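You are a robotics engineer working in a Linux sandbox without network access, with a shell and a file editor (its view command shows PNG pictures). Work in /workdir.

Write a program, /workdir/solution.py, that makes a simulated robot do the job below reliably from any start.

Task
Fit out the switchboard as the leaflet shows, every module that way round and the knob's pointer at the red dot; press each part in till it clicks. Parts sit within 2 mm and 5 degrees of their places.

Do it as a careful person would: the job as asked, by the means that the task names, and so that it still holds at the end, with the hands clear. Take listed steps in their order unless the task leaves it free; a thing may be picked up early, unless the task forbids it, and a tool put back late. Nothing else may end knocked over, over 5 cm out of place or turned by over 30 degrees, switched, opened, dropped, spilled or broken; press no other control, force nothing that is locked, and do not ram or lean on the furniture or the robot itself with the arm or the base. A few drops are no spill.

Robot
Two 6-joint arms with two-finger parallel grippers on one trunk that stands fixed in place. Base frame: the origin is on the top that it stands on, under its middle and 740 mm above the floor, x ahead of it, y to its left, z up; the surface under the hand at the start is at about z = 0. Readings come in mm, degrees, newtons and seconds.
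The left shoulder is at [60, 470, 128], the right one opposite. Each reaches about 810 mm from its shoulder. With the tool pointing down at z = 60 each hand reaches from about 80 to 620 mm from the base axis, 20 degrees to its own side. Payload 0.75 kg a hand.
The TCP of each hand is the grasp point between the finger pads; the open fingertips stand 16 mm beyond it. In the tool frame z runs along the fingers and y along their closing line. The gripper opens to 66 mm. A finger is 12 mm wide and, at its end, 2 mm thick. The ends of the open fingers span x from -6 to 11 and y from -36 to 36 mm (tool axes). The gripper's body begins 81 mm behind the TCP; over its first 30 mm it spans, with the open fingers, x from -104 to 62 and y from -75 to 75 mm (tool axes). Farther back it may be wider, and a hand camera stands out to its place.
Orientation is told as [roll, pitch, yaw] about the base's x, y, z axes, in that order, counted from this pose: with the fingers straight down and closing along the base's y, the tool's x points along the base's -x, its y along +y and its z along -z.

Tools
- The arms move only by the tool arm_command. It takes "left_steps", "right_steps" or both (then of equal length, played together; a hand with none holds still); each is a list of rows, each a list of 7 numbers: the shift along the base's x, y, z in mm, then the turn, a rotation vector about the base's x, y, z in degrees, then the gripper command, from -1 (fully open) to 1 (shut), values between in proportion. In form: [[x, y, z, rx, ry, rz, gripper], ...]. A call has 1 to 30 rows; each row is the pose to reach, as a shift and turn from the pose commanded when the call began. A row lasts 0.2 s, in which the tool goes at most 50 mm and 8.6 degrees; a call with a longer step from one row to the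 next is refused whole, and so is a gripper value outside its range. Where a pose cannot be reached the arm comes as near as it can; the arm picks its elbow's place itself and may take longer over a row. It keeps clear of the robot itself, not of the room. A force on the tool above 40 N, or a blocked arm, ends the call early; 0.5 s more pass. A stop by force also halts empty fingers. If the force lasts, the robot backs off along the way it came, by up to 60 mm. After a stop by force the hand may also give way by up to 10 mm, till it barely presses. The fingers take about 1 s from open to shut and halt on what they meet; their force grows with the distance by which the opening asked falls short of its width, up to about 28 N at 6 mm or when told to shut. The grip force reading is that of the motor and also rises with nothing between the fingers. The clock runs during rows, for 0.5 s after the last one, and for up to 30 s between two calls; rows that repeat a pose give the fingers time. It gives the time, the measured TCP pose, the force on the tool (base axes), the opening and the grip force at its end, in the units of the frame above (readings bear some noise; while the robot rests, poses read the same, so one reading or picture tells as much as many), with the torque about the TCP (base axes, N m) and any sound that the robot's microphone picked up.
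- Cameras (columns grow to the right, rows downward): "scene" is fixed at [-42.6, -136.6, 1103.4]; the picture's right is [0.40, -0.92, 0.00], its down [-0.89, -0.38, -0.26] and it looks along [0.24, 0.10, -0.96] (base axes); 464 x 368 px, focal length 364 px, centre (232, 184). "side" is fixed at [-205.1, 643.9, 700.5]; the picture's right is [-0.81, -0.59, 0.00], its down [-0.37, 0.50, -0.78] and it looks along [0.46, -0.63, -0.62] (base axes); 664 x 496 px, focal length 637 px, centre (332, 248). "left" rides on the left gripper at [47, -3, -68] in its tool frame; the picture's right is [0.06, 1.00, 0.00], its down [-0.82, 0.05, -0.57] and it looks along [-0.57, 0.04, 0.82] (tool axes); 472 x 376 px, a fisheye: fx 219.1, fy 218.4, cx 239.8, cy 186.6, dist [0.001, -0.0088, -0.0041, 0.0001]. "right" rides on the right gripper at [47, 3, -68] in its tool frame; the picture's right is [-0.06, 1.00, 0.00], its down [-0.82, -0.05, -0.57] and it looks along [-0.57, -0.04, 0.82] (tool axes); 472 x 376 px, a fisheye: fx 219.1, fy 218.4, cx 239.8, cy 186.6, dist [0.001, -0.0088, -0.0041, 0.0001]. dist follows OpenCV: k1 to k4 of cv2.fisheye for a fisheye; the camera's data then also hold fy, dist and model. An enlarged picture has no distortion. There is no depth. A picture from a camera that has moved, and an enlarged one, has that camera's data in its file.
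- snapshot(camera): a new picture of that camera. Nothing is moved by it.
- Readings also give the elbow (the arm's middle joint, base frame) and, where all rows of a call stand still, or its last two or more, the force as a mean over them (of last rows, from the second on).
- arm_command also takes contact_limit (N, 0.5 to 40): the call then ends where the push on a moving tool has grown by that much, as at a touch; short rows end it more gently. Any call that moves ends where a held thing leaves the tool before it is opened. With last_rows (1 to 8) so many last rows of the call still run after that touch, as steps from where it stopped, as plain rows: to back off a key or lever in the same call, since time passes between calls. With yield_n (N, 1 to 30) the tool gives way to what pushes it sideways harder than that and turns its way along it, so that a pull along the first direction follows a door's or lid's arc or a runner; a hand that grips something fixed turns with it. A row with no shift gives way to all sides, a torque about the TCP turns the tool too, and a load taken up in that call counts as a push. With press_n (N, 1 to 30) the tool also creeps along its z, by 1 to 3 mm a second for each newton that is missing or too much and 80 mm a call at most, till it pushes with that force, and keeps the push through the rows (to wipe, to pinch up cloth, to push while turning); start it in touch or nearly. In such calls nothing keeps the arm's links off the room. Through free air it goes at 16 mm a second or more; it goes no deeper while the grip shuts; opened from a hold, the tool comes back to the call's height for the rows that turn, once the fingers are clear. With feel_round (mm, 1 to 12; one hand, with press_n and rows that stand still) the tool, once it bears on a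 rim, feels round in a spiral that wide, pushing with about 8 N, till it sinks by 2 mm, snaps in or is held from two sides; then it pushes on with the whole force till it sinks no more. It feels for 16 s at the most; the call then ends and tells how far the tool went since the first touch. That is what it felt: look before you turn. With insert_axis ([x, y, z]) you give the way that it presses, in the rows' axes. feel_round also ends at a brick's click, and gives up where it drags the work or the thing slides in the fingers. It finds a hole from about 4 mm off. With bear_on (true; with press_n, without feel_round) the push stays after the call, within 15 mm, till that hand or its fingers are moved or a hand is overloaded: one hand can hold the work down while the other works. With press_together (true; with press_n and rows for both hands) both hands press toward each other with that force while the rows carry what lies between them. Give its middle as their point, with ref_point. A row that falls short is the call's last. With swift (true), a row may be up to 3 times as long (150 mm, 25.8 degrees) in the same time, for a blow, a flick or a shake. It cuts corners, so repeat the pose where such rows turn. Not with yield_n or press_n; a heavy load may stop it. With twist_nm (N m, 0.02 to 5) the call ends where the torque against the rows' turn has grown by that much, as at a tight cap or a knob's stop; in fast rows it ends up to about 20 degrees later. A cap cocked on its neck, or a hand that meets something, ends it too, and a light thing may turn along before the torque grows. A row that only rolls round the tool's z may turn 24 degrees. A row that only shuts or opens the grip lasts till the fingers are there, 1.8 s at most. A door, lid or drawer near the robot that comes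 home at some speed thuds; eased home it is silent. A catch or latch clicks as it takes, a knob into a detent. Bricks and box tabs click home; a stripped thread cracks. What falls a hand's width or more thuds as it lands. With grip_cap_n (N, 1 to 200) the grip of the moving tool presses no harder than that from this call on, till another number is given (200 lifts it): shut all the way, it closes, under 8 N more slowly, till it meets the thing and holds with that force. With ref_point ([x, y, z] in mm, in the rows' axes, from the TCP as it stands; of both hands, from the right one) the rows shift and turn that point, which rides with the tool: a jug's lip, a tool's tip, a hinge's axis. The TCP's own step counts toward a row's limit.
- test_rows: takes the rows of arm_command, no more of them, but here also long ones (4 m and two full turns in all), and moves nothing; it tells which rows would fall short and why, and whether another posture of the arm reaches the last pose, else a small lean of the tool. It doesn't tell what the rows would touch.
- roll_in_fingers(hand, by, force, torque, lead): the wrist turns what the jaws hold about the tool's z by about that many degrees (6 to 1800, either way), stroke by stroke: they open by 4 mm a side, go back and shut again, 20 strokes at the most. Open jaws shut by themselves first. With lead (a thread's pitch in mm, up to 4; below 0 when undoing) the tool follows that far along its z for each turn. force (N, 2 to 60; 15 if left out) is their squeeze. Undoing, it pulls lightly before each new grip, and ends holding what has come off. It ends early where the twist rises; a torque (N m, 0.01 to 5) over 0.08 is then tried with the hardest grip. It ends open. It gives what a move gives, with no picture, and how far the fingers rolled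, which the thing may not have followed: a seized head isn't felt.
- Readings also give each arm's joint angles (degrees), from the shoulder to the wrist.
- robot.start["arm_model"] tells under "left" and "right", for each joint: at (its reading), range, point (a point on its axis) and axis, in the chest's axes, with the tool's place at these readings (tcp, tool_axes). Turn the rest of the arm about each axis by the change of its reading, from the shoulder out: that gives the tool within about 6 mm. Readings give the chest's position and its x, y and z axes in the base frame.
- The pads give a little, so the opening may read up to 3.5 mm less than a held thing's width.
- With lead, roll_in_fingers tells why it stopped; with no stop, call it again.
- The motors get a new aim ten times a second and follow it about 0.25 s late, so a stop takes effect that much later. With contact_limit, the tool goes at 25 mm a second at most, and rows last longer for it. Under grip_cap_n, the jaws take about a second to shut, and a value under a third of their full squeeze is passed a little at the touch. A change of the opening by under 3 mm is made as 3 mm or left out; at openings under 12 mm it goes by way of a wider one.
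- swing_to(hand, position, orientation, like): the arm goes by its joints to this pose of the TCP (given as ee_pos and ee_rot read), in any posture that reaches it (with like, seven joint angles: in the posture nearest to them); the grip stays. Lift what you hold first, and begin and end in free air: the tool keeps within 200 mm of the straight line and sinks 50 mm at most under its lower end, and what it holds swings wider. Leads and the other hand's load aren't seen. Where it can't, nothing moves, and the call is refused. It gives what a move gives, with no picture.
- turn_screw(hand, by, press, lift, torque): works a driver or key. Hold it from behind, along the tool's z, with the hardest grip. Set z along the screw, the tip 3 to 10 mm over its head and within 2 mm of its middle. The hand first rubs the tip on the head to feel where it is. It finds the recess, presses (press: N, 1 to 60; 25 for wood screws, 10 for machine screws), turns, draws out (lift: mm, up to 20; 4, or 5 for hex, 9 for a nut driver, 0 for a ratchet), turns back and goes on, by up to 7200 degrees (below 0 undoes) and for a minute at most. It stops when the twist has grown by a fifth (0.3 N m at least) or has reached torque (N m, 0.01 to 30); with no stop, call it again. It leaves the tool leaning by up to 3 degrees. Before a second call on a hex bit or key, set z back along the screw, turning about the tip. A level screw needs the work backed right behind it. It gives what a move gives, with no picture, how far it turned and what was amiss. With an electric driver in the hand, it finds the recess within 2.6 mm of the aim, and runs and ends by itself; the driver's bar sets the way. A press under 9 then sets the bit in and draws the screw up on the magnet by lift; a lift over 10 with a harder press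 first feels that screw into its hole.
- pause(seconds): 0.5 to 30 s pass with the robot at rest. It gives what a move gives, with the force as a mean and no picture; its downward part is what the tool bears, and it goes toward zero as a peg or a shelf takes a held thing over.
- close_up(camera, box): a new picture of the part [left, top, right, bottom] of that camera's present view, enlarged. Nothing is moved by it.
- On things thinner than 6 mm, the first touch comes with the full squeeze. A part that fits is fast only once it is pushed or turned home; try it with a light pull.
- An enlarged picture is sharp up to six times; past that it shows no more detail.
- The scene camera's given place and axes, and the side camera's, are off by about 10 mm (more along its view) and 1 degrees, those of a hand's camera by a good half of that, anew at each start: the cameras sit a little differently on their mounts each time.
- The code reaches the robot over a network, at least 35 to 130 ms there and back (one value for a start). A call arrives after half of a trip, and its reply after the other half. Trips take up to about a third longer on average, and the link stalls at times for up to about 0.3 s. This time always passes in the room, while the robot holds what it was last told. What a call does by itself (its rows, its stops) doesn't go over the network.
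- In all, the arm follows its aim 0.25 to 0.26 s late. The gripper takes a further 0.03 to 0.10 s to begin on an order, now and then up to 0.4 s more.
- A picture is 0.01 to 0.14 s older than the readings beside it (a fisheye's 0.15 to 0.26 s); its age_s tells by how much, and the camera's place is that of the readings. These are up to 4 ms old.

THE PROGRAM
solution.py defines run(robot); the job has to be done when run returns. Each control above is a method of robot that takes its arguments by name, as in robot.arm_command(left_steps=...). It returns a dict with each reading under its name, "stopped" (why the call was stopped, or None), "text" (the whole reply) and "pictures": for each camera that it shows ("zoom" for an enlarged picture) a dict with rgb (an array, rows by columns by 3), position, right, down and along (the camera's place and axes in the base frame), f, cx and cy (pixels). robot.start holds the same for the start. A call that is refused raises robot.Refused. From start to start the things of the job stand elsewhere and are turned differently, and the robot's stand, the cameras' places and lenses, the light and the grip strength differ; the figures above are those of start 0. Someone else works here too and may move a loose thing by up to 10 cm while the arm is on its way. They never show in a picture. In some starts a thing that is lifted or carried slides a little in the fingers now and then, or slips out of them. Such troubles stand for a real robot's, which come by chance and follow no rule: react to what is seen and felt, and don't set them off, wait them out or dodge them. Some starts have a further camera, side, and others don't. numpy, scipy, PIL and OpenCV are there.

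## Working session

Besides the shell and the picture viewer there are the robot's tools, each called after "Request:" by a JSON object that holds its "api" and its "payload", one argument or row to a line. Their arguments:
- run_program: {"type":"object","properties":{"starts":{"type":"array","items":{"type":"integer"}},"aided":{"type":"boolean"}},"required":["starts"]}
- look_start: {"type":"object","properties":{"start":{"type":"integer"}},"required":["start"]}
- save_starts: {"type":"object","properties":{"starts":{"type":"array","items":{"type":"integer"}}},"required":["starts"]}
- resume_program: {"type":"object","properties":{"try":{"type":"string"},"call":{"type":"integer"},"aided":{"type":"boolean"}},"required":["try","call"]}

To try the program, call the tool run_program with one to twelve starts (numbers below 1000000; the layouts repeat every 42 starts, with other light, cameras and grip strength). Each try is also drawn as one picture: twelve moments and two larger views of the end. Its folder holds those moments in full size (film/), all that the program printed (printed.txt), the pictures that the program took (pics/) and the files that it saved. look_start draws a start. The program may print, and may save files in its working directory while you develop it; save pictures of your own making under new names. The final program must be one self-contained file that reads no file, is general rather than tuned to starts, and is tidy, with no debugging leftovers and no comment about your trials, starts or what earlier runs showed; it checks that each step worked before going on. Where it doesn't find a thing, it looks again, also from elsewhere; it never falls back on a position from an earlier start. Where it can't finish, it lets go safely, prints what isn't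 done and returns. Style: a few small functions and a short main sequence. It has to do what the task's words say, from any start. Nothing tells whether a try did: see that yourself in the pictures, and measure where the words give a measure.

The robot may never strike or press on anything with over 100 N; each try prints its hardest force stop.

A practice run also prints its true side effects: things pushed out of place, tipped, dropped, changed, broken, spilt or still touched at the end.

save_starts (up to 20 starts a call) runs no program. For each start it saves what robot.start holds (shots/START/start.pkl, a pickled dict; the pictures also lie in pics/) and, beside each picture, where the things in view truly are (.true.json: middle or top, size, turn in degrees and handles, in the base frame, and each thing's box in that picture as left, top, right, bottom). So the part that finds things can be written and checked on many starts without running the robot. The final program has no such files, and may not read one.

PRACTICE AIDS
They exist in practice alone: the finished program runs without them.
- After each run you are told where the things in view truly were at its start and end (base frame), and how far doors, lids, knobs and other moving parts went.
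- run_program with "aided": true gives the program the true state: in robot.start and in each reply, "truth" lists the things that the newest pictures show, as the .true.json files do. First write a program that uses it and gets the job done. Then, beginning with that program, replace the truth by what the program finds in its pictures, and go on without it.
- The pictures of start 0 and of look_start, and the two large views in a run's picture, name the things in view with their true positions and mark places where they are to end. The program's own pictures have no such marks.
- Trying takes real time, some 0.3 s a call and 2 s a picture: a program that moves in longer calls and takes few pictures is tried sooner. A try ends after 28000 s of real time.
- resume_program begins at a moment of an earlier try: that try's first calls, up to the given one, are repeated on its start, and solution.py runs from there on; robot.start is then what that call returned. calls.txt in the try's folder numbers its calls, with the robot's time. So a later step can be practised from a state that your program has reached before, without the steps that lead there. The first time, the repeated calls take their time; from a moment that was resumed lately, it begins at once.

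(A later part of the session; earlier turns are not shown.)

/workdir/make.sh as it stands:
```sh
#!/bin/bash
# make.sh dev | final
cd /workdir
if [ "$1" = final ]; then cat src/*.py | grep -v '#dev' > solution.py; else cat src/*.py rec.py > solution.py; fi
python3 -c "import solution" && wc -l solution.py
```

Request:
{"api": "resume_program", "payload": {
  "try": "035_start168",
  "call": 1141,
  "aided": true
}}

```text
start 168: the program ran to its end; ended at 1348 s after 599 calls; force stops 0; side effects: none; picture: runs/038_start168/film.png
truly, at the start (base frame, mm): switch box middle [201.0, -34.0, 20.0], turned -85.0 degrees; light switch module middle [118.0, -209.0, 15.0], turned -59.0 degrees; light switch module middle [351.0, 18.0, 15.0], turned -84.0 degrees; light switch module middle [134.0, 293.0, 10.0], turned 96.0 degrees; bell push module middle [242.0, -316.0, 10.0], turned -103.0 degrees; light switch module middle [-60.0, 76.0, 10.0], turned -67.0 degrees; light switch module middle [158.0, -288.0, 10.0], turned 132.0 degrees; fan regulator module middle [253.0, 279.0, 20.0], turned 45.0 degrees; fuse module middle [-49.0, -135.0, 15.0], turned -58.0 degrees; power switch module middle [239.0, 169.0, 10.0], turned 12.0 degrees; socket module middle [235.0, -227.0, 15.0], turned -85.0 degrees; power switch module middle [168.0, -383.0, 15.0], turned -72.0 degrees; socket module middle [165.0, 138.0, 15.0], turned -94.0 degrees; regulator knob middle [60.0, -323.0, 9.0], turned -46.0 degrees; cover frame middle [380.0, 260.0, 9.0], turned -81.0 degrees; cover frame middle [367.0, -331.0, 12.0], turned -104.0 degrees
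truly, at the end (base frame, mm): switch box middle [201.0, -34.0, 20.0], turned -85.0 degrees; light switch module middle [234.0, -43.0, 35.0], turned -85.0 degrees; light switch module middle [230.0, 2.0, 35.0], turned -85.0 degrees; light switch module middle [227.0, 47.0, 35.0], turned -86.0 degrees; bell push module middle [232.0, -20.0, 35.0], turned -85.0 degrees; light switch module middle [228.0, 25.0, 35.0], turned -86.0 degrees; light switch module middle [235.0, -65.0, 35.0], turned -86.0 degrees; fan regulator module middle [238.0, -99.0, 40.0], turned -85.0 degrees; fuse module middle [-49.0, -135.0, 15.0], turned -58.0 degrees; power switch module middle [144.0, -5.0, 35.0], turned -85.0 degrees; socket module middle [152.0, -105.0, 35.0], turned -85.0 degrees; power switch module middle [150.0, -72.0, 35.0], turned -85.0 degrees; socket module middle [147.0, -38.0, 35.0], turned -85.0 degrees; regulator knob middle [60.0, -323.0, 9.0], turned -46.0 degrees; cover frame middle [380.0, 260.0, 9.0], turned -81.0 degrees; cover frame middle [367.0, -331.0, 12.0], turned -104.0 degrees
0 no free way refusals 64
1 no free way refusals 64
2 no free way refusals 87
3 no free way refusals 72
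4 stopped on the way refusals 69
5 no free way refusals 67
6 no free way refusals 77
7 no free way refusals 69
Traceback (most recent call last):
  File "solution.py", line 1670, in run
    try: _run(r)
         ~~~~^^^
  File "solution.py", line 1692, in _probe
    park(job)
    ~~~~^^^^^
  File "solution.py", line 976, in park
    travel(job, arm, T, insist=True)
    ~~~~~~^^^^^^^^^^^^^^^^^^^^^^^^^^
  File "solution.py", line 967, in travel
    raise Miss('stopped on the way')
<run_path>.Miss: stopped on the way

real 148 cpu 29 fitted 0 misses 0
```

```bash
cd /workdir; ./make.sh final
```

```text
1615 solution.py
```

```bash
cd /workdir && ls && wc -l src/*.py && cat make.sh && cat exp13.py
```

```text
a1.py
a10.py
a11.py
a12.py
a13.py
a14.py
a15.py
a16.py
a17.py
a18.py
a19.py
a2.py
a20.py
a21.py
a22.py
a23.py
a24.py
a25.py
a26.py
a27.py
a28.py
a29.py
a3.py
a30.py
a31.py
a32.py
a33.py
a34.py
a35.py
a36.py
a37.py
a38.py
a39.py
a4.py
a40.py
a41.py
a42.py
a43.py
a44.py
a45.py
a46.py
a47.py
a5.py
a6.py
a7.py
a8.py
a9.py
c_models_G.py
cal.pkl
calib.pkl
ctx.sh
devlib.py
drops.py
dv.py
exp1.py
exp10.py
exp11.py
exp12.py
exp13.py
exp2.py
exp3.py
exp4.py
exp5.py
exp6.py
exp7.py
exp8.py
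exp9.py
final_030.py
final_031.py
final_035.py
knob.pkl
knob2.pkl
make.sh
miss.py
mkset.py
mont.py
o1.txt
o2.txt
pics
plot.py
reach.pkl
rec.py
rect.py
replay.py
resume.py
runs
seqs.pkl
setups.pkl
shots
sights.pkl
solution.py
src
src_017
src_018
src_022
src_023
src_025
src_027
src_028
src_029
src_030
src_031
src_035
start0
t1.py
t10.py
t11.py
t12.py
t13.py
t14.py
t15.py
t16.py
t17.py
t18.py
t19.py
t2.py
t20.py
t21.py
t22.py
t23.py
t24.py
t25.py
t26.py
t27.py
t28.py
t3.py
t4.py
t5.py
t6.py
t6b.py
t7.py
t8.py
t9.py
v
x1.py
x2.py
   91 src/a_base.py
   91 src/b_shape.py
   49 src/c_models.py
  205 src/d_view.py
   57 src/e_kin.py
  151 src/f_arm.py
  133 src/g_find.py
  234 src/h_plan.py
  270 src/i_job.py
  367 src/j_handle.py
 1648 total
#!/bin/bash
# make.sh dev | final
cd /workdir
if [ "$1" = final ]; then cat src/*.py | grep -v '#dev' > solution.py; else cat src/*.py rec.py > solution.py; fi
python3 -c "import solution" && wc -l solution.py


def _probe(robot):
    robot.start = dict(robot.start, pictures={c: robot.snapshot(camera=c)['pictures'][c] for c in ('left', 'right', 'scene')})
    job = Job(robot)
    job.box, job.leaflet = pose((189, -34, 40), -85.5 * Z), pose((520, 0, 0))
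    arm = job.arms[0]
    play = arm.play
    T = pose((330, 560, 230), 18 * Z) @ DOWN
    arm.play = lambda path: note('would play', len(path)) or False
    for seed in range(8):
        job.dice, n = np.random.default_rng(seed), len(NOTES)
        try:
            travel(job, arm, T)
        except Miss as e:
            print(seed, e, 'refusals', sum('refused' in x for x in NOTES[n:]))
    arm.play = play
    park(job)
    print(arm.T[:3, 3])
_run = _probe
```

```bash
cd /workdir && diff -r src_035 src
```

```text
diff -r src_035/d_view.py src/d_view.py
32a33,48
> def cast_of(picture):
>     """Rough gains that take out a camera's colour cast: the table is the greenest large thing in the picture."""
>     few = picture['rgb'][::4, ::4].reshape(-1, 3).astype(float)
>     few = few[few[:, 1] > 0.6 * few[:, 1].mean()]
>     greenness = tint(few) @ [0, 1, -0.3]
>     return TABLE_RGB / np.median(few[greenness >= np.percentile(greenness, 92)], 0)
> 
> 
> def balance(picture, cast):
>     """The gains that give the table in a picture its usual green."""
>     few = picture['rgb'][::4, ::4].reshape(-1, 3)
>     r, g, b = (few * cast).T
>     green = few[(g * g > 1.35 * r * b) & (g > np.maximum(r, b)) & (g > 40)]
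>     return TABLE_RGB / np.median(green, 0) if len(green) > 50 else cast
> 
> 
34c50
<     """A picture, balanced on the table's green, and its camera's pose T."""
---
>     """A picture with its colours balanced by `gain`, and its camera's pose T."""
36c52
<     def __init__(self, picture, gain=None):
---
>     def __init__(self, picture, gain):
42,47c58,59
<         rgb = picture['rgb'].astype(np.float32)
<         few = rgb[::4, ::4].reshape(-1, 3)
<         green = few[(few[:, 1] ** 2 > 1.35 * few[:, 0] * few[:, 2]) & (few[:, 1] > few.max(1) - 1) & (few[:, 1] > 40)]
<         self.gain = TABLE_RGB / np.median(green, 0) if gain is None and len(green) > 50 else gain
<         self.rgb = rgb * np.float32(1 if self.gain is None else self.gain)
<         self.size = np.array(rgb.shape[1::-1])
---
>         self.gain, self.rgb = gain, picture['rgb'] * np.float32(gain)
>         self.size = np.array(self.rgb.shape[1::-1])
diff -r src_035/f_arm.py src/f_arm.py
11c11,14
<         self.robot, self.name, self.mend, self.wide = robot, name, SAME, None
---
>         self.robot, self.name, self.mend = robot, name, SAME
>         first = robot.start['pictures'][name]
>         self.cast = balance(first, cast_of(first))
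>         self.wide = self.view(first, self.cast)
13c16
<     def view(self, picture, gain=None):
---
>     def view(self, picture, gain):
19c22,23
<         self.wide = self.view(self.robot.snapshot(camera=self.name)['pictures'][self.name])
---
>         picture = self.robot.snapshot(camera=self.name)['pictures'][self.name]
>         self.wide = self.view(picture, balance(picture, self.cast))
41c45
<         camera = View(robot.start['pictures'][side]).T
---
>         camera = self.wide.T
diff -r src_035/h_plan.py src/h_plan.py
173c173,174
<         corners, path = [start, *detour[:2 * (attempt > 0)], end], [start]
---
>         sidestep = [angles(arm.name, pose(np.r_[job.dice.normal(0, 45, 2), 0]) @ arm.T)] * (attempt % 3 == 2)
>         corners, path = [start, *sidestep, *detour[:2 * (attempt > 0)], end], [start]
diff -r src_035/i_job.py src/i_job.py
34c34
<         self.wall = far_edge(View(robot.start['pictures']['scene'])) - 25  # the hands stay short of this x
---
>         self.wall = far_edge(self.scene.wide) - 25  # the hands stay short of this x
145a146,147
>         if sum(sight[0] is arm for sight in sights) < 3:
>             raise Miss('the hand does not see the box')
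```

```bash
cd /workdir && cat src/h_plan.py src/f_arm.py
```

```text
# ---------------------------------------------------------------- planning

HOVER = 45
MARGINS, CROWDING = (3, 6, 12, 21), (np.inf, 3, 1.2, 0.4)  # the cost of passing things by less than each margin
FEET = Shape(drum(BLACK, 0, 0, 57, (0, 58)), *[piece for y in (470, -470) for piece in (
    drum(BLACK, 60, y, 110, (0, 60), 24), drum(BLACK, 60, y, 60, (0, 120)), drum(BLACK, 60, y, 44, (0, 230)),
    block(BLACK, (-140, 60), (y - 60, y + 60), (0, 102)))])
STAND = Shape(*[block(WHITE, (0.577 * z - 17, 180), 430, (0, z)) for z in range(20, 281, 20)])
LEANS = [0, 180] + [s * a for a in (*range(7, 71, 7), 84, 98, 112, 119, 126, 133, 140, 160) for s in (1, -1)]


def relief(things):
    """The height of the things over each cell of the table."""
    ground = np.zeros(GRID.shape[:2], np.float32)
    pieces = [carry(T, p.corners) for shape, T in things for p in shape.pieces]
    for corners in sorted(pieces, key=lambda c: c[:, 2].max()):
        paint(ground, corners, corners[:, 2].max())
    return ground


def hand_points(opening):
    """Points on the hand, in the tool's frame, each with the clearance that it needs."""
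    fingers = [(x * (5.5 + 0.28 * back), s * (opening / 2 + y * (2 + 0.28 * back)), 16 - back, 0.5 + back / 8)
               for back in (0, 8, 16, 25, 35, 46, 58, 70) for x in np.linspace(-1, 1, 3 + back // 20)
               for y in (0, 1) for s in (-1, 1)]
    rail, motor = (-24, 18, 75, -81, -105), (-107, -35, 20, -100, -130)
    camera, wrist = (30, 59, 12, -58, -95), (-27, 27, 27, -150, -210)
    body = [(x, y, z, 8) for low, high, wide, *ends in (rail, motor, camera, wrist) for z in ends
            for x in np.linspace(low, high, (high - low) // 20 + 1) for y in np.linspace(-wide, wide, wide // 10 + 1)]
    return np.array(fingers + body, np.float32)


def sunk(ground, tools, points):
    """How far the hand is too low at each tool pose; infinitely so at the camera's leaning mast, or far aside."""
    depths = []
    for some in np.array_split(np.float32(tools), len(tools) // 1000 + 1):
        at = points[:, :3] @ some[:, :3, :3].swapaxes(1, 2) + some[:, None, :3, 3]
        mast = np.hypot(at[..., 0] - 13 + 0.43 * np.maximum(at[..., 2] - 77, 0), at[..., 1]).min(1)
        barred = (mast < 34) | (np.abs(at[..., 1]).max(1) > 780)
        depths.append(np.where(barred, np.inf, (ground[(..., *cells(at))] + points[:, 3] - at[..., 2]).max(-1)))
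    return np.concatenate(depths, -1)


def grasps(kind, by_ends):
    """The ways to hold a part: the tool's pose in the part's frame, and the width between the fingers."""
    body, cap = (np.ptp(p.corners, axis=0) + 2 * p.bevel for p in SHAPES[kind].pieces[:2])
    if kind == 'frame':
        ways = [(pose((x, 0, 6)), a, 58.8) for x in (0, 30, -30) for a in LEANS if abs(a) < 25]
    elif kind == 'knob':
        ways = [(pose(Z * (11 if abs(a) < 60 else 8.5), turn * Z), a, 26) for turn in range(0, 180, 30) for a in LEANS]
    else:
        ways = [(pose(24.5 * Z, turn * Z), a, cap[k]) if abs(a) < 100 else (pose(9 * Z, turn * Z), a, body[k])
                for turn, k in ((0, 1), (90, 0)) for a in LEANS]
    if kind in NARROW:
        ways += [(pose((0, y, 15), 90 * X), s * a, 30)
                 for y in (0, 11, -11) for s in (1, -1) for a in range(48, 133, 7)]
    if by_ends and kind in NARROW:
        ways += [(pose((0, y, 15), 90 * X), a, 30) for y in (17, -17) for a in LEANS]
        ways += [(pose((0, y, 24.5), 90 * Z), a, cap[0]) for y in (17, -17) for a in LEANS]
    if by_ends and kind == 'frame':
        ways += [(pose((x, 0, 6 + abs(a) / 16), 90 * Z), a, 12) for x in (97, -97) for a in LEANS if abs(a) < 45]
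    return [(pinch @ turned(Y, a) @ pose(11.5 * Z, flip * Z) @ DOWN, width)
            for pinch, a, width in ways for flip in (0, 180)]


def opening_for(width):
    return min(66, width + 14)


def strain(side, tools):
    """How awkward tool poses are for an arm; infinite where it can't come down to them."""
    q, above = angles(side, tools), angles(side, raised(tools, HOVER + 15))
    wrist = tools[:, :3, 3] - HAND * tools[:, :3, 2]
    fine = within(q, 36) & within(above, 24) & (np.abs(q[:, 5]) < 155)
    fine &= (wrist[:, 0] > 65) | (wrist[:, 1] * SIDES[side] > 80)
    excess = np.c_[(75 - q[:, 2]) / 20, (q[:, 2] - 135) / 20, (np.abs(q[:, 5]) - 110) / 50,
                   (40 - q[:, 4]) / 15, np.abs(q[:, 3]) / 90]
    return np.where(fine, (np.maximum(excess, 0) ** 2).sum(1), np.inf)


def efforts(job, grounds, poses, ways):
    """The cost of holding a part at each of its poses, by each arm, in each way."""
    tools = np.array(poses)[:, None] @ np.array([grasp for grasp, _ in ways])
    widths = np.array([width for _, width in ways])
    cost = np.full((len(poses), 2, len(ways)), np.inf)
    for width in set(widths):
        n, g = np.nonzero((widths == width) & (tools[..., 2, 2] < -0.63) & (np.abs(tools[..., 2, 1]) < 0.5))
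        if len(n):
            strains = np.stack([strain(side, tools[n, g]) for side in SIDES], 1)
            n, g, strains = (a[np.isfinite(strains.min(1))] for a in (n, g, strains))
            some = tools[n, g]
            clear = sunk(grounds, some, hand_points(opening_for(width))).T < 0
            extra = np.where(clear, 0, CROWDING[:len(grounds)]).sum(1)
            free = np.isfinite(extra)
            extra[free] += np.where(sunk(grounds[0], raised(some[free], HOVER + 10), hand_points(66)) < 0, 0, np.inf)
            extra += (lean(-some[:, :3, 2].T) / 30) ** 2 + (some[:, 2, 1] / 0.25) ** 2
            for T in job.failed:
                alike = (some[:, :3, :3] * T[:3, :3]).sum((1, 2)) > 2.9
                extra += 6 * (alike & (norm(some[:, :2, 3] - T[:2, 3]) < 12))
            cost[n, :, g] = strains + extra[:, None]
    return cost


def stands(job, part, ways):
    """The poses in which a part can be stood on bare table, in the given ways."""
    room = cv2.distanceTransform(job.bare & np.uint8(job.ground(12, part) == 0), cv2.DIST_L2, 5) * CELL
    spots = GRID[::13, ::13][room[::13, ::13] > min(40, part.shape.radius + 6)]
    reach = np.min([norm(spots - shoulder(side)[:2]) for side in SIDES], 0)
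    spots = spots[(reach < 600) & (spots[:, 0] > 40) & (np.abs(spots[:, 1]) < 420)]
    poses = [pose(np.r_[spot, 0], a * Z) @ rest for spot in spots for rest in ways for a in range(0, 360, 30)]
    return np.array([T for T in poses if room[cells(carry(T, part.shape.rims[::8, :3]))].min() > 6]).reshape(-1, 4, 4)


def route(job, part, goal, by_ends):
    """The first move of the cheapest chain, by way of the table, to the goal: arm, grasp, width and where to."""
    ways = grasps(part.kind, by_ends)
    grounds, tools = np.array([job.ground(margin, part) for margin in MARGINS]), np.array([grasp for grasp, _ in ways])
    start = efforts(job, grounds, [settled(part.kind, part.T)], ways)[0]
    finish = efforts(job, grounds[:1], [raised(goal, 6)], ways)[0]
    fitting = (tools[:, 2, 2] < -0.88) & (np.abs(tools[:, 0, 3]) < 10)
    fitting &= (np.abs(tools[:, 1, 1]) > 0.95) | (part.kind == 'knob')
    finish += np.where(fitting, 20 * (1 + tools[:, 2, 2]) + np.abs(tools[:, 0, 3]) / 20, np.inf)
    for a, arm in enumerate(job.arms):
        start[a] += [min(1, max(apart(arm.T, raised(part.T @ grasp, HOVER)) / [100, 40])) for grasp in tools]
    onward = finish
    for count, enough in ((1, 5), (3, 23), (6, 1e9)):
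        if not np.isfinite(start.min()) or (start + onward).min() <= start.min() + enough:
            break
        stops = stands(job, part, RESTS[part.kind][:count])
        stopping = efforts(job, grounds[:3], stops, ways)
        far = (norm(stops[:, :3, 3] - part.T[:3, 3]) + norm(stops[:, :3, 3] - goal[:3, 3])) / 400
        for _ in range(4):
            later = stopping + ((stopping + onward).min((1, 2), initial=np.inf) + 3 + far)[:, None, None]
            onward = np.minimum(finish, later.min(0, initial=np.inf))
    a, g = np.unravel_index((start + onward).argmin(), start.shape)
    if not np.isfinite(start[a, g] + onward[a, g]):
        if by_ends:
            raise Miss('no way to bring it')
        return route(job, part, goal, True)
    note('  route', part.kind, job.arms[a].name, 'cost', start[a, g].round(1), onward[a, g].round(1), 'lean', lean(-tools[g][:3, 2]).round(), 'direct' if finish[a, g] <= onward[a, g] else stops[later[:, a, g].argmin()][:3, 3])  #dev
    return job.arms[a], *ways[g], None if finish[a, g] <= onward[a, g] else stops[later[:, a, g].argmin()]


def grounded(kind, T):
    return raised(T, -lowest(kind, T))


def any_stop(job, arm):
    """The easiest pose in which to put the held part down; a little high where the fingers would meet the table."""
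    kind, grasp = arm.part.kind, inv(arm.hold)
    grounds = np.array([job.ground(margin) for margin in MARGINS])
    for ways, highest in ((RESTS[kind], 30), ([grounded(kind, DOWN @ arm.hold)], 50)):
        stops = stands(job, arm.part, ways)
        if len(stops):
            depth = sunk(0 * grounds[0], stops @ grasp, hand_points(opening_for(arm.gap)))
            stops[:, 2, 3] += np.clip(depth + 0.5, 0, highest)
            cost = efforts(job, grounds, stops, [(grasp, arm.gap)])[:, job.arms.index(arm), 0] + stops[:, 2, 3] / 2
            if np.isfinite(cost.min()):
                return stops[(cost + norm(stops[:, :3, 3] - job.box[:3, 3]) / 200).argmin()]
    raise Miss('no room to stand it')


def travel(job, arm, T, insist=False):
    """Go over everything to the pose T, coming down on it; with `insist`, even if the arm may fall short on the way."""
    ground, points = np.maximum(job.ground(12), 42), hand_points(max(arm.gap, arm.opening))
    if arm.part:
        rims = carry(arm.hold, SHAPES[arm.part.kind].rims[::5, :3])
        points = np.r_[points, np.c_[rims, np.zeros(len(rims))]]
    start, end, job.goal, refusals = arm.q, angles(arm.name, T), T, 0
    for attempt in range(150):
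        detour = start + (end - start) * np.sort(job.dice.random((2, 6)), 0)
        detour += job.dice.normal(0, [8, 12, 20, 12, 12, 25], (2, 6)) * min(1, attempt / 30 + refusals / 6)
        sidestep = [angles(arm.name, pose(np.r_[job.dice.normal(0, 45, 2), 0]) @ arm.T)] * (attempt % 3 == 2)
        corners, path = [start, *sidestep, *detour[:2 * (attempt > 0)], end], [start]
        for a, b in zip(corners, corners[1:]):
            tools = [tool_at(arm.name, q) for q in np.linspace(a, b, 13)]
            count = int(12 * max(max(apart(A, B) / [40, 7.3]) for A, B in zip(tools, tools[1:]))) + 1
            path += list(np.linspace(a, b, count + 1)[1:])
        tools = np.array([tool_at(arm.name, q) for q in path])
        depth = np.r_[sunk(ground, tools[:1], points[-1:]), sunk(ground, tools[1:], points)]
        need = np.pad(np.clip(depth + 22 - attempt / 12, 10, 200), 1)
        tools[:, 2, 3] += np.max([need[:-2], need[1:-1], need[2:]], 0)
        path = angles(arm.name, tools)
        if within(path[1:], 18).all() and sunk(ground, tools[1:], points).max() < 0:
            if not (insist and refusals >= 25 or arm.reaches([*path, end])):
                refusals += 1
                note('   refused way', arm.name, attempt)  #dev
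                continue
            if not arm.play([*path, end]) or apart(arm.T, T)[0] > 25:
                raise Miss('stopped on the way')
            return
    raise Miss('no free way')


def park(job, but=None):
    for arm in job.arms:
        T = pose((330, 560 * SIDES[arm.name], 230), 18 * SIDES[arm.name] * Z) @ DOWN
        if arm is not but and apart(arm.T, T)[0] > 30:
            travel(job, arm, T, insist=True)


def lookouts(job, arm, point, count):
    """Unlike poses from which the hand's camera sees a point."""
    tools = []
    for _ in range(2500):
        T = pose(turn=np.r_[job.dice.uniform(-28, 28, 2), 0]) @ turned(Z, job.dice.uniform(-180, 180)) @ DOWN
        camera = T @ arm.lens
        sight = unit(camera[:3, 2] - 0.15 * camera[:3, 1] + job.dice.normal(0, 0.15, 3))
        tools.append(pose(point - sight * job.dice.uniform(150, 300) - camera[:3, 3]) @ T)
    tools = np.array(tools)
    ground = cv2.dilate(np.maximum(job.ground(3), 42), disc(30))
    tools = tools[(strain(arm.name, tools) < 3.5) & (sunk(ground, tools, hand_points(66)) < -50)]
    tools = tools[np.argsort(norm(tools[:, :3, 3] - point))[:max(60, len(tools) // 2)]]
    if not len(tools):
        return []
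    q = angles(arm.name, tools) / [10, 15, 25, 15, 15, 60]
    picks = [norm(q - q.mean(0)).argmin()]
    while len(picks) < count:
        picks.append(np.min([norm(q - q[p]) for p in picks], 0).argmax())
    return tools[sorted(picks, key=lambda p: q[p, 5])]


def visit(job, spot):
    """Take a picture of a spot with a hand; gives that arm, or None if neither gets there."""
    for arm in sorted(job.arms, key=lambda arm: norm(shoulder(arm.name) - spot)):
        for T in lookouts(job, arm, spot, 1):
            park(job, arm)
            arm.opening = 66
            with suppress(Miss):
                travel(job, arm, T)
                arm.look()
                return arm


# ---------------------------------------------------------------- cameras and arms

class Miss(Exception):
    """A step did not work."""


class Camera:
    """Takes pictures; `mend` brings the place that is told for it to its true place."""

    def __init__(self, robot, name):
        self.robot, self.name, self.mend = robot, name, SAME
        first = robot.start['pictures'][name]
        self.cast = balance(first, cast_of(first))
        self.wide = self.view(first, self.cast)

    def view(self, picture, gain):
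        view = View(picture, gain)
        view.T = self.mend @ view.T
        return view

    def look(self):
        picture = self.robot.snapshot(camera=self.name)['pictures'][self.name]
        self.wide = self.view(picture, balance(picture, self.cast))
        return self.wide

    def zoom(self, points, margin):
        """An enlarged picture of the points, with a margin in mm."""
        pixels = self.wide.pixels(points)
        margin *= self.wide.f[0] / norm(points.mean(0) - self.wide.T[:3, 3])
        box = np.clip([pixels.min(0) - margin, pixels.max(0) + margin], 0, self.wide.size).astype(int)
        if (box[1] - box[0]).min() < 12:
            return self.wide
        reply = self.robot.close_up(camera=self.name, box=box.ravel().tolist())
        return self.view(reply['pictures']['zoom'], self.wide.gain)


class Arm(Camera):
    """One arm. Its angles q and tool pose T are the readings with the joints' offsets taken out."""

    def __init__(self, robot, side):
        super().__init__(robot, side)
        self.offsets, self.mount, self.bias = np.zeros(6), SAME, np.zeros(3)
        self.opening, self.part, self.hold, self.width, self.snaps = 66, None, None, 0, 0
        self.read(robot.start)
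        camera = self.wide.T
        self.bias = camera[:3, 3] - carry(self.told, (47, -2.8 * SIDES[side], -68.5))
        self.read(robot.start)
        self.lens, self.aimed = inv(self.told) @ camera, self.aim(self.readings, 0)

    def read(self, reply):
        turn = Rotation.from_euler('xyz', reply[self.name + '_ee_rot'], degrees=True).as_rotvec(degrees=True)
        self.told = pose(reply[self.name + '_ee_pos'] + self.bias, turn) @ DOWN
        self.load = reply[self.name + '_force'][2]
        self.readings, self.gap = angles(self.name, self.told), reply[self.name + '_finger_gap']
        self.snaps += any(sound in str(reply.get('heard')) for sound in ('snap', 'click'))
        self.reply = reply  #dev
        self.adjust(self.offsets, self.mount)

    def adjust(self, offsets, mount):
        self.offsets, self.mount, self.q = offsets, mount, self.readings + offsets
        self.T = tool_at(self.name, self.q)
        self.mend = self.T @ mount @ inv(self.told)

    def has_lost(self):
        """Whether the part that it took has slipped out."""
        return self.part is not None and self.gap < self.width - 8

    def fingers(self):
        return [(SHAPES['finger'], self.T @ turned(Z, a) @ pose(Y * self.gap / 2)) for a in (0, 180)]

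    def friction(self, q):
        """By how much each joint's aim has to lead it (degrees)."""
        return np.array([0.14, 0.48 + 0.072 * abs(torques(self.name, q)[1]), 0.38, 0.13, 0.19, 0.2])

    def aim(self, q, lead, push=0):
        return q + lead - GIVE * torques(self.name, q, push * Z)

    def rows(self, way):
        """The rows that lead from the first pose through the others; their turn runs on past half a circle."""
        rows = np.array([step(way[0], T) for T in way])
        for before, turn in zip(rows[:, 3:], rows[1:, 3:]):
            turn[:] = min(turn, turn - 360 * unit(turn), key=lambda t: norm(t - before))
        return {self.name + '_steps': [[*row, float(1 - self.opening / 33)] for row in rows[1:].tolist()]}

    def aims(self, path, push=0):
        """The aims that take the joints through a path, easing off; they lead by sag, friction and a downward push."""
        q, aims = self.readings, [self.aimed]
        lead = np.clip(self.aimed - self.aim(q, 0), -self.friction(q), self.friction(q))
        path = np.array([self.q, *path]) - self.offsets
        for goal in [*path[1:-1], *[path[-1] + (path[-2] - path[-1]) * rest for rest in (0.5, 0.2, 0.05, 0)]]:
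            q, lead = goal, np.clip(lead + 25 * (goal - q), -self.friction(goal), self.friction(goal))
            aims.append(self.aim(q, lead, push))
        return np.array(aims), lead

    def reaches(self, path):
        """Whether the robot would follow a path of joint angles."""
        aims, _ = self.aims(path)
        way = [tool_at(self.name, q) for q in aims[np.linspace(0, len(aims) - 1, min(31, len(aims))).astype(int)]]
        return 'every row is in reach' in self.robot.test_rows(**self.rows(way))['text']

    def send(self, poses, **options):
        """Command the way from the first of the poses through the others; True if nothing stopped it."""
        way = [poses[0]]
        for A, B in zip(poses, poses[1:]):
            way += between(A, B, 45, 8)
        while len(way) > 1:
            count = next((k for k, T in enumerate(way[:30]) if apart(way[0], T)[1] > 150), min(30, len(way) - 1))
            reply = self.robot.arm_command(**self.rows(way[:count + 1]), **options)
            self.read(reply)
            if reply['stopped'] or 'out of reach' in reply['text']:
                note('   STOP', self.name, self.T[:3, 3], reply['stopped'], self.gap)  #dev
                self.aimed = self.readings if reply['stopped'] else self.aim(self.readings, 0)
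                return False
            way = way[count:]
        return True

    def play(self, path, push=0, **options):
        """Run the joints through a path; True if nothing stopped them."""
        began, (aims, lead) = self.readings, self.aims(path, push)
        if not self.send([tool_at(self.name, a) for a in aims], **options):
            return False
        self.aimed = aims[-1]
        if not push:
            band = self.friction(self.readings)
            left = np.clip(self.aimed - self.aim(self.readings, 0), -band, band)
            self.aimed = self.aim(self.readings, np.where(np.abs(self.readings - began) > 0.15, lead, left))
        return True

    def straight(self, T):
        """The joints' path of a straight move to the pose T."""
        path = angles(self.name, np.array(between(self.T, T, 30, 7)))
        if not within(path, 16).all():
            raise Miss('out of reach')
        return path

    def line(self, T, **options):
        return self.play(self.straight(T), **options)

    def lift(self, height):
        """Go straight up; at the end of the reach, swing up from the shoulder."""
        path = angles(self.name, np.array(between(self.T, raised(self.T, height), 30, 7)))
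        if not within(path[-1], 20):
            swing = np.degrees(height / norm((self.T[:3, 3] - shoulder(self.name))[:2]))
            path = self.q - np.outer(np.linspace(0, swing, 4)[1:], np.eye(6)[1])
        self.play(path)

    def grip(self, opening):
        self.opening = opening
        self.send([SAME, SAME])
```

```bash
cd /workdir && cat src/i_job.py src/e_kin.py src/a_base.py rec.py
```

```text
# ---------------------------------------------------------------- what is known of the table

def bays(row, *middles):
    return [pose((x * PITCH, row * ROW, -BODY)) for x in middles]


# The leaflet's steps: each kind of part with its places in the box's frame.
STEPS = [('light', bays(1, -3.5, -2.5, -1.5, 0.5, 1.5)), ('regulator', bays(1, 3)), ('bell', bays(1, -0.5)),
         ('socket', bays(-1, 0, 3)), ('power', bays(-1, -1.5, 1.5)), ('fuse', bays(-1, -3)),
         ('knob', [raised(bays(1, 3)[0], FACE)]), ('frame', [pose(ROW * Y), pose(-ROW * Y)])]
ON_TABLE, ANY_WAY = (8, 8, 4, 2, 2, 8), (6, 6, 6, 8, 8, 8)


class Part:
    """A loose part; it is `sure` once a hand's camera has had a close look at it."""

    def __init__(self, kind, T, sure=False):
        self.kind, self.T, self.sure, self.tries = kind, T, sure, 0

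    @property
    def shape(self):
        return SHAPES[self.kind]

    @property
    def middle(self):
        return carry(self.T, self.shape.middle)


class Job:
    def __init__(self, robot):
        self.robot, self.arms, self.scene = robot, [Arm(robot, side) for side in SIDES], Camera(robot, 'scene')
        self.todo = [(kind, place) for kind, places in STEPS for place in places]
        self.box, self.board, self.leaflet = None, SHAPES['box'], None  # the board is the box with what is fitted
        self.wall = far_edge(self.scene.wide) - 25  # the hands stay short of this x
        self.parts, self.last = [], None  # the loose parts, and the one that was put down last
        self.bare, self.empty = np.zeros(GRID.shape[:2], np.uint8), []  # free cells; spots that proved to hold no part
        self.goal, self.failed = SAME, []  # the tool pose now aimed at, and those at which something went wrong
        self.dice = np.random.default_rng(0)

    def things(self, without=None):
        """The shapes and poses of the box and the loose parts."""
        loose = [(p.shape, p.T) for p in self.parts if p is not without]
        return loose if self.box is None else [(self.board, self.box)] + loose

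    def in_view(self, without=None):
        """The shapes and poses of all known things that a picture may show."""
        hands = [finger for arm in self.arms for finger in arm.fingers()]
        held = [(arm.part.shape, arm.T @ arm.hold) for arm in self.arms if arm.part not in (None, without)]
        leaflet = [] if self.leaflet is None else [(SHAPES['leaflet'], self.leaflet)]
        return self.things(without) + hands + held + leaflet

    def ground(self, margin, without=None):
        tall = [(FEET, SAME)] + ([] if self.leaflet is None else [(STAND, self.leaflet)])
        wall = np.float32(GRID[..., 0] > self.wall) * 2000
        return cv2.dilate(np.maximum(relief(tall + self.things(without)), wall), disc(margin))

    def spare(self, kind):
        """How many more parts of a kind are known than are needed."""
        known = self.parts + [arm.part for arm in self.arms if arm.part]
        return sum(p.kind == kind for p in known) - sum(k == kind for k, _ in self.todo)

    def forget(self, part):
        self.parts.remove(part)
        self.empty.append(part.middle)


def levelled(box):
    return pose(np.r_[box[:2, 3], DECK], heading(box[:3, 0]) * Z)


def sight_box(job):
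    """The box's pose as the scene camera shows it."""
    view = job.scene.look()
    guesses = [(job.board, T) for _, T in lying(['box'], (290, -30, 0), 1, range(0, 360, 8))]
    _, box = max(sweep(view, guesses, [], 260, 6), key=lambda found: found[0])
    close = job.scene.zoom(carry(box, job.board.corners), 25)
    box, share = max((lock([close], job.board, T, [], (15, 15, 20, 1, 1, 6), 0.85, 6) for _, T in twins('box', box)),
                     key=lambda found: found[1])
    note('box', box[:3, 3], heading(box[:3, 0]), share)  #dev
    if share < 0.5:
        raise Miss('the box is not seen')
    return box


def refind_box(job):
    box = levelled(sight_box(job))
    if (apart(box, job.box) > [4, 2]).any():
        job.box = box


def find_box(job):
    """Find the box and the leaflet with the scene camera."""
    box = sight_box(job)
    job.box = levelled(box)
    job.scene.mend = pose(job.box[:3, 3] - box[:3, 3]) @ job.scene.mend
    view = job.scene.look()
    guesses = [('leaflet', pose((540, 0, 0), a * Z)) for a in range(-24, 25, 4)]
    score, _, T = ranked(view, guesses, job.things(), 180, 8)[0]
    if score > 20000:
        T, _ = fit([view], SHAPES['leaflet'], T, job.things(), (15, 15, 3, 1, 1, 4), (8, 5, 3))
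        job.leaflet = pose(T[:3, 3] * [1, 1, 0], heading(T[:3, 0]) * Z)
        keep(what='leaflet', T=T, cam=job.scene.zoom(carry(T, SHAPES['leaflet'].corners), 5).T)  #dev


def errors_from(arms, sights, box):
    """The joints' offsets, the cameras' mounts and the box's place that explain the sights of the box."""
    def placed(x):
        return stepped(box, np.r_[x[:2], 0, 0, 0, x[2]])

    def residuals(x):
        errors = dict(zip(arms, x[3:].reshape(-1, 12)))
        priors = [x[:3] / [15, 15, 1.5]] + [e / [1.5, 1, 1, 3, 3, 3, 4, 4, 4, 0.6, 0.6, 0.6] for e in errors.values()]
        seen = [tool_at(arm.name, readings + errors[arm][:6]) @ pose(errors[arm][6:9], errors[arm][9:]) @ sight
                for arm, readings, sight in sights]
        return np.concatenate(priors + [step(placed(x), T) / [0.5, 0.5, 0.5, 0.15, 0.15, 0.15] for T in seen])

    x = solve(residuals, np.zeros(3 + 12 * len(arms)), 3)
    if norm(residuals(x)) > 20:
        raise Miss('the sights do not agree')
    for arm, e in zip(arms, x[3:].reshape(-1, 12)):
        arm.adjust(e[:6], pose(e[6:9], e[9:]))
    return placed(x)


def calibrate(job):
    """Look at the box from several sides to learn where each hand truly is."""
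    first, sights = job.box, []
    for arm in job.arms:
        arm.adjust(np.zeros(6), SAME)
    for arm in sorted(job.arms, key=lambda arm: norm(shoulder(arm.name) - first[:3, 3])):
        for T in (T for _ in range(3) for T in lookouts(job, arm, job.box[:3, 3], 6)):
            count = sum(sight[0] is arm for sight in sights)
            if count >= 6:
                break
            travel(job, arm, T)
            view = arm.look()
            _, box = sweep(view, [(job.board, job.box)], arm.fingers(), 20 if count else 90, 4)[0]
            box, share = lock([view], job.board, box, arm.fingers(), (20, 20, 20, 8, 8, 8), 0.9)
            note('  sight', arm.name, round(float(share), 2), step(job.box, box))  #dev
            if share > 0.82:
                sights.append((arm, arm.readings, inv(arm.T @ arm.mount) @ box))
                job.box = errors_from(job.arms, sights, first)
        park(job)
        if (apart(levelled(sight_box(job)), first) > [4, 2]).any():
            raise Miss('the box has been moved meanwhile')
        if sum(sight[0] is arm for sight in sights) < 3:
            raise Miss('the hand does not see the box')
    shift = job.box @ inv(first)
    job.scene.mend = shift @ job.scene.mend
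    job.leaflet = None if job.leaflet is None else shift @ job.leaflet
    note('calibrated', job.box[:3, 3], heading(job.box[:3, 0]), *[np.r_[a.offsets, step(SAME, a.mount)] for a in job.arms])  #dev


def propped(job, T):
    """A frame's pose; where that is sunk in the board, the pose in which it leans or lies on it."""
    rims = SHAPES['frame'].rims[:, :3]
    under = cv2.erode(relief([(job.board, job.box)]), disc(3))[cells(carry(T, rims))]
    if (under - carry(T, rims)[:, 2]).max() < 12:
        return T
    height, x, y = linprog(X, -np.c_[np.ones(len(rims)), rims[:, :2]], -under, bounds=(None, None)).x
    return pose(np.r_[T[:2, 3], height], heading(T[:3, 0]) * Z) @ pose(turn=np.degrees(np.arctan([y, -x, 0])))


def lock_frame(job, view, T, others, sigma, good):
    """Like lock, for a loose frame; where it is not as it was thought, it may lie any way."""
    found = lock([view], SHAPES['frame'], T, others, sigma, good, 6)
    if found[1] < good - 0.1 or propped(job, found[0]) is not found[0]:
        return lock([view], SHAPES['frame'], propped(job, found[0]), others, (12, 12, 12, 15, 10, 8), good, 30)
    return found


def identify(job, arm, part):
    """The kind, pose and share that the hand's newest picture gives for what lies at a part's place."""
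    others = job.in_view(part)
    if part.kind == 'frame':
        return 'frame', *lock_frame(job, arm.wide, part.T, others, ANY_WAY, 0.85)
    floor, corners = relief([(job.board, job.box)])[cells(part.middle)], carry(part.T, part.shape.corners)
    spot, sigma = np.r_[part.middle[:2], 0], ANY_WAY if floor else ON_TABLE
    view = arm.zoom(np.r_[corners, corners - 0.5 * floor * Z], 14)
    found = recognise(view, [(part.kind, part.T)], others, 14, sigma)
    rounds = [(lying(SMALL, spot + floor * Z, 6), 0.5)]
    if floor:  # on the box it may also be sunk in a bay, or lie askew
        rounds += [(lying([part.kind], spot + (DECK - DEPTH) * Z, 6), 0.1), (tumbled(part.kind, spot + DECK * Z), 0.1),
                   (tumbled(part.kind, spot + (floor + 15) * Z), 0.5)]
    for guesses, plain in rounds:
        if found[2] < 0.72:
            note('  poor', found[0], found[2])  #dev
            anyhow = recognise(view, guesses, others, 14, sigma, plain)
            found = anyhow if anyhow[2] > found[2] + 0.05 else found
    return found


def add_lumps(job, camera, centre, radius, least=0.25):
    """Strike off the parts that a camera's newest picture shows to be gone, and add new ones that lie in a circle."""
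    view, close = camera.wide, camera is not job.scene
    green = green_cells(view)
    job.bare = green | job.bare * close
    job.parts = [p for p in job.parts if green[cells(carry(p.T, p.shape.rims[:, :3]))].mean() < 0.7]
    taken = (norm(GRID - centre[:2]) > radius) | (norm(GRID) < 45)
    for spot in lumps(view, job.in_view(), taken, least):
        zoom = camera.zoom(spot + 28 * np.array([X, -X, Y, -Y, Z]), 22)
        guesses = lying(SMALL, spot, 6 if close or job.failed else 3)
        kind, T, share = recognise(zoom, guesses, job.in_view(), 22, ON_TABLE)
        part = Part(kind, settled(kind, T, view.T[:3, 3] - spot), close)
        doubted = close or any(norm(part.middle - other) < 25 for other in job.empty)
        note('  lump', camera.name, spot[:2], kind, part.middle.round(), round(lean(T[:3, 2])), round(heading(T[:3, 1])), round(float(share), 2))  #dev
        if share > (0.68 if doubted else 0.4) and all(norm(p.middle - part.middle) > 20 for p in job.parts):
            job.parts.append(part)


def survey(job):
    """Bring the list of loose parts up to date with what the scene camera shows."""
    view = job.scene.look()
    for side in (300, -300):
        guesses = lying(['frame'], (330, side, 6), 1, heading(job.box[:3, 0]) + np.arange(-90, 90, 5))
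        score, kind, T = ranked(view, guesses, job.in_view(), 400, 3)[0]
        if score > 400 and all(norm(p.middle - T[:3, 3]) > 40 for p in job.parts if p.kind == kind):
            zoom = job.scene.zoom(carry(T, SHAPES[kind].corners), 15)
            T, share = lock_frame(job, zoom, T, job.in_view(), (8, 8, 3, 3, 3, 4), 0.7)
            note('  frame', round(score), T[:3, 3], round(float(share), 2))  #dev
            job.parts += [Part(kind, T)] * int(share > 0.35)
    add_lumps(job, job.scene, np.zeros(3), 1000)


def survey_box(job, kind):
    """Add a part of the kind if one lies loose on the box."""
    zoom = job.scene.zoom(carry(job.box, job.board.corners), 30)
    _, T, share = recognise(zoom, lying([kind], job.box[:3, 3] + 4 * Z, 6), job.in_view(), 130, ANY_WAY)
    part = Part(kind, T)
    note('  on box', kind, part.middle.round(), round(lean(T[:3, 2])), round(float(share), 2))  #dev
    if share > 0.25 and all(norm(part.middle - spot) > 25 for spot in job.empty + [p.middle for p in job.parts]):
        job.parts.append(part)


def look_round(job, arm, spot, radius, without=None, least=0.25):
    """Check the parts about a spot in the hand's newest picture."""
    for part in job.parts:
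        near = norm((part.middle - spot)[:2]) < radius + part.shape.radius
        if near and part is not without and arm.wide.shows(arm.wide.pixels(part.middle), 25):
            if not part.sure or fit([arm.wide], part.shape, part.T, job.in_view(part), ON_TABLE, (6, 4, 3))[1] < 0.6:
                kind, T, share = identify(job, arm, part)
                note('  beside', part.kind, kind, round(float(share), 2), step(part.T, T))  #dev
                if share > (0.68 if kind == part.kind else 0.85):
                    part.kind, part.T, part.sure = kind, settled(kind, T), True
    add_lumps(job, arm, spot, radius + 50, least)


def search(job, kind):
    """Look for a part of a kind: by the scene camera, then by the hands where that can't see or may be wrong."""
    park(job)
    job.parts = [p for p in job.parts if job.spare(p.kind) <= 0]
    survey(job)
    unknown = (job.bare == 0) & (job.ground(15) == 0) & (np.abs(GRID - [235, 0]) < [325, 560]).all(-1)
    doubts = [p for p in job.parts if not p.sure]
    spots = [p.middle for p in doubts if job.spare(p.kind) > 0]
    for _ in range(12):
        spots.append(np.r_[GRID.reshape(-1, 2)[cv2.GaussianBlur(np.float32(unknown), (0, 0), 40 / CELL).argmax()], 0])
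        unknown[norm(GRID - spots[-1][:2]) < 110] = False
    for spot in spots + [p.middle for p in doubts]:
        if any(p.kind == kind for p in job.parts):
            return
        note('  search', kind, spot.round())  #dev
        arm = visit(job, spot)
        if arm:
            look_round(job, arm, spot, 120, least=0.12)
    if not any(p.kind == kind for p in job.parts):
        job.parts, job.empty = [], []
        raise Miss('not found')


# ---------------------------------------------------------------- an arm's joints

SIDES = dict(left=1, right=-1)
DOWN = np.diag([-1., 1, -1, 1])
AXES = np.array([Z, Y, Y, X, Y, X])
UPPER, FORE, HAND = np.array([59.55, 0, 300]), 300, 199.7
LINKS = [SAME, pose(UPPER, -90 * Y), pose(FORE * X), SAME, SAME, pose(HAND * X, 90 * Y)]
MASSES = [(1, 0.8, UPPER / 2), (2, 0.6, 130 * X), (2, 0.2, FORE * X), (4, 0.7, 90 * X)]
GIVE = np.array([0.2, 0.2, 0.12, 0.7, 0.35, 0.7])  # degrees per N m


def shoulder(side):
    return np.array([60, 470 * SIDES[side], 128.])


def chain(side, q):
    """The frames of the six joints at the angles q, and the tool's."""
    frames, T = [], pose(shoulder(side))
    for axis, angle, link in zip(AXES, q, LINKS):
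        frames.append(T @ turned(axis, angle))
        T = frames[-1] @ link
    return np.array(frames + [T])


def tool_at(side, q):
    return chain(side, q)[6]


def angles(side, T):
    """Joint angles for one tool pose or many; the elbow's is 0 beyond the reach."""
    wrist = T[..., :3, 3] - HAND * T[..., :3, 2] - shoulder(side)
    out, up, far, upper = norm(wrist[..., :2]), wrist[..., 2], norm(wrist), norm(UPPER)
    waist = np.arctan2(wrist[..., 1], wrist[..., 0])
    rise = np.arctan2(out, up) - np.arccos(np.minimum(1, (upper ** 2 + far ** 2 - FORE ** 2) / (2 * upper * far)))
    dip = np.arctan2(upper * np.cos(rise) - up, out - upper * np.sin(rise))
    fore = Rotation.from_euler('ZY', np.stack([waist, dip], -1)).as_matrix()
    M = fore.swapaxes(-1, -2) @ T[..., :3, :3] @ LINKS[5][:3, :3].T
    rise -= np.arctan2(UPPER[0], UPPER[2])
    return np.degrees(np.stack([waist, rise, (dip - rise + np.pi / 2) * (far < upper + FORE),
                                np.arctan2(M[..., 1, 0], -M[..., 2, 0]), np.arccos(np.clip(M[..., 0, 0], -1, 1)),
                                np.arctan2(M[..., 0, 1], M[..., 0, 2])], -1))


def torques(side, q, push=(0, 0, 0)):
    """What the arm's weight and a force on the tool put on each joint (N m)."""
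    frames = chain(side, q)
    loads = [(j, carry(frames[j], at), -9.8 * mass * Z) for j, mass, at in MASSES] + [(5, frames[6, :3, 3], push)]
    axes = np.einsum('jab,jb->ja', frames[:6, :3, :3], AXES)
    return sum((np.cross(at - frames[:6, :3, 3], force) * axes).sum(1) * (np.arange(6) <= j)
               for j, at, force in loads) / 1000


def within(q, elbow):
    """Whether joint angles are well inside their ranges, with the elbow bent at least so far."""
    return ((q > [-150, -95, elbow, -110, 14, -166]) & (q < [150, 68, 170, 110, 121, 166])).all(-1)


"""Fits out the switchboard as its leaflet shows.

The parts are found by fitting their shapes to the pictures. Each is taken (and stood down and taken
anew if it lies badly), lined up over its place by the hand's camera, and pressed in till it snaps.
"""
import copy
from contextlib import suppress

import cv2
import numpy as np
from scipy.optimize import linprog
from scipy.spatial import ConvexHull
from scipy.spatial.transform import Rotation

# ---------------------------------------------------------------- poses (4 x 4, mm and degrees)

X, Y, Z = np.eye(3)
SAME = np.eye(4)


def pose(at=(0, 0, 0), turn=(0, 0, 0)):
    T = np.eye(4)
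    T[:3, :3] = cv2.Rodrigues(np.radians(np.array(turn, float)))[0]
    T[:3, 3] = at
    return T


def turned(axis, degrees):
    return pose(turn=np.multiply(axis, degrees))


def raised(T, height):
    return pose((0, 0, height)) @ T


def inv(T):
    return np.linalg.inv(T)


def carry(T, points):
    return np.asarray(points) @ T[:3, :3].T + T[:3, 3]


def norm(v):
    return np.linalg.norm(v, axis=-1)


def unit(v):
    return v / (norm(v)[..., None] + 1e-12)


def step(A, B):
    """Shift and turn, both in the outer axes, that bring pose A to pose B."""
    turn = Rotation.from_matrix(B[:3, :3] @ A[:3, :3].T).as_rotvec(degrees=True)
    return np.r_[B[:3, 3] - A[:3, 3], turn]


def stepped(T, d):
    """Pose T after the shift and turn d."""
    return pose(T[:3, 3] + d[:3], d[3:6]) @ pose(-T[:3, 3]) @ T


def apart(A, B):
    """Distance and angle between two poses."""
    return norm(step(A, B).reshape(2, 3))


def between(A, B, shift, turn):
    """The poses that lead from A to B in steps no longer than these."""
    count = int(max(apart(A, B) / [shift, turn])) + 1
    return [stepped(A, step(A, B) * (k + 1) / count) for k in range(count)]


def heading(v):
    return np.degrees(np.arctan2(v[1], v[0]))


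def lean(v):
    """Angle of a unit vector from straight up."""
    return np.degrees(np.arccos(np.clip(v[2], -1, 1)))


def solve(residuals, x, rounds=5):
    """Gauss-Newton: the x that makes the residuals small."""
    for _ in range(rounds):
        r = residuals(x)
        J = np.stack([(residuals(x + d) - r) / 1e-3 for d in 1e-3 * np.eye(len(x))], 1)
        x = x - np.linalg.lstsq(J, r, rcond=None)[0]
    return x




# ---- dev only: record every call
import pickle, sys, time, traceback
np.set_printoptions(precision=2, suppress=True, linewidth=200)
class Rec:
    def __init__(s, robot):
        s.r=robot; s.start=robot.start; s.Refused=robot.Refused; s.log=[('start',{},robot.start)]
    def __getattr__(s, name):
        f=getattr(s.r,name)
        def call(**kw):
            r=f(**kw); r2=dict(r); r2['pictures']={k:{**p,'rgb':cv2.imencode('.png',p['rgb'])[1]} for k,p in r['pictures'].items()}; s.log.append((name,kw,r2)); return r
        return call
NOTES=[]; KEPT=[]; REC=[None]
def note(*a):
    line=f'{len(REC[0].log)-1 if REC[0] else 0:4d} '+' '.join(f'{x:.2f}' if isinstance(x,(float,np.floating)) else str(x) for x in a); NOTES.append(line)
    if not REC[0]: print(line)
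def keep(**k): KEPT.append(dict(call=len(REC[0].log)-1 if REC[0] else 0,**k))
_run=run
def run(robot):
    REC[0]=r=Rec(robot); t=time.time(); c=time.process_time()
    try: _run(r)
    except Exception: NOTES.append(traceback.format_exc()); print(NOTES[-1][-600:])
    finally:
        open('notes.txt','w').write('\n'.join(NOTES)+'\n'); pickle.dump(dict(log=r.log,kept=KEPT),open('rec.pkl','wb'))
        print('real',round(time.time()-t),'cpu',round(time.process_time()-c),'fitted',sum('FITTED' in n for n in NOTES),'misses',sum('MISS' in n for n in NOTES))
```

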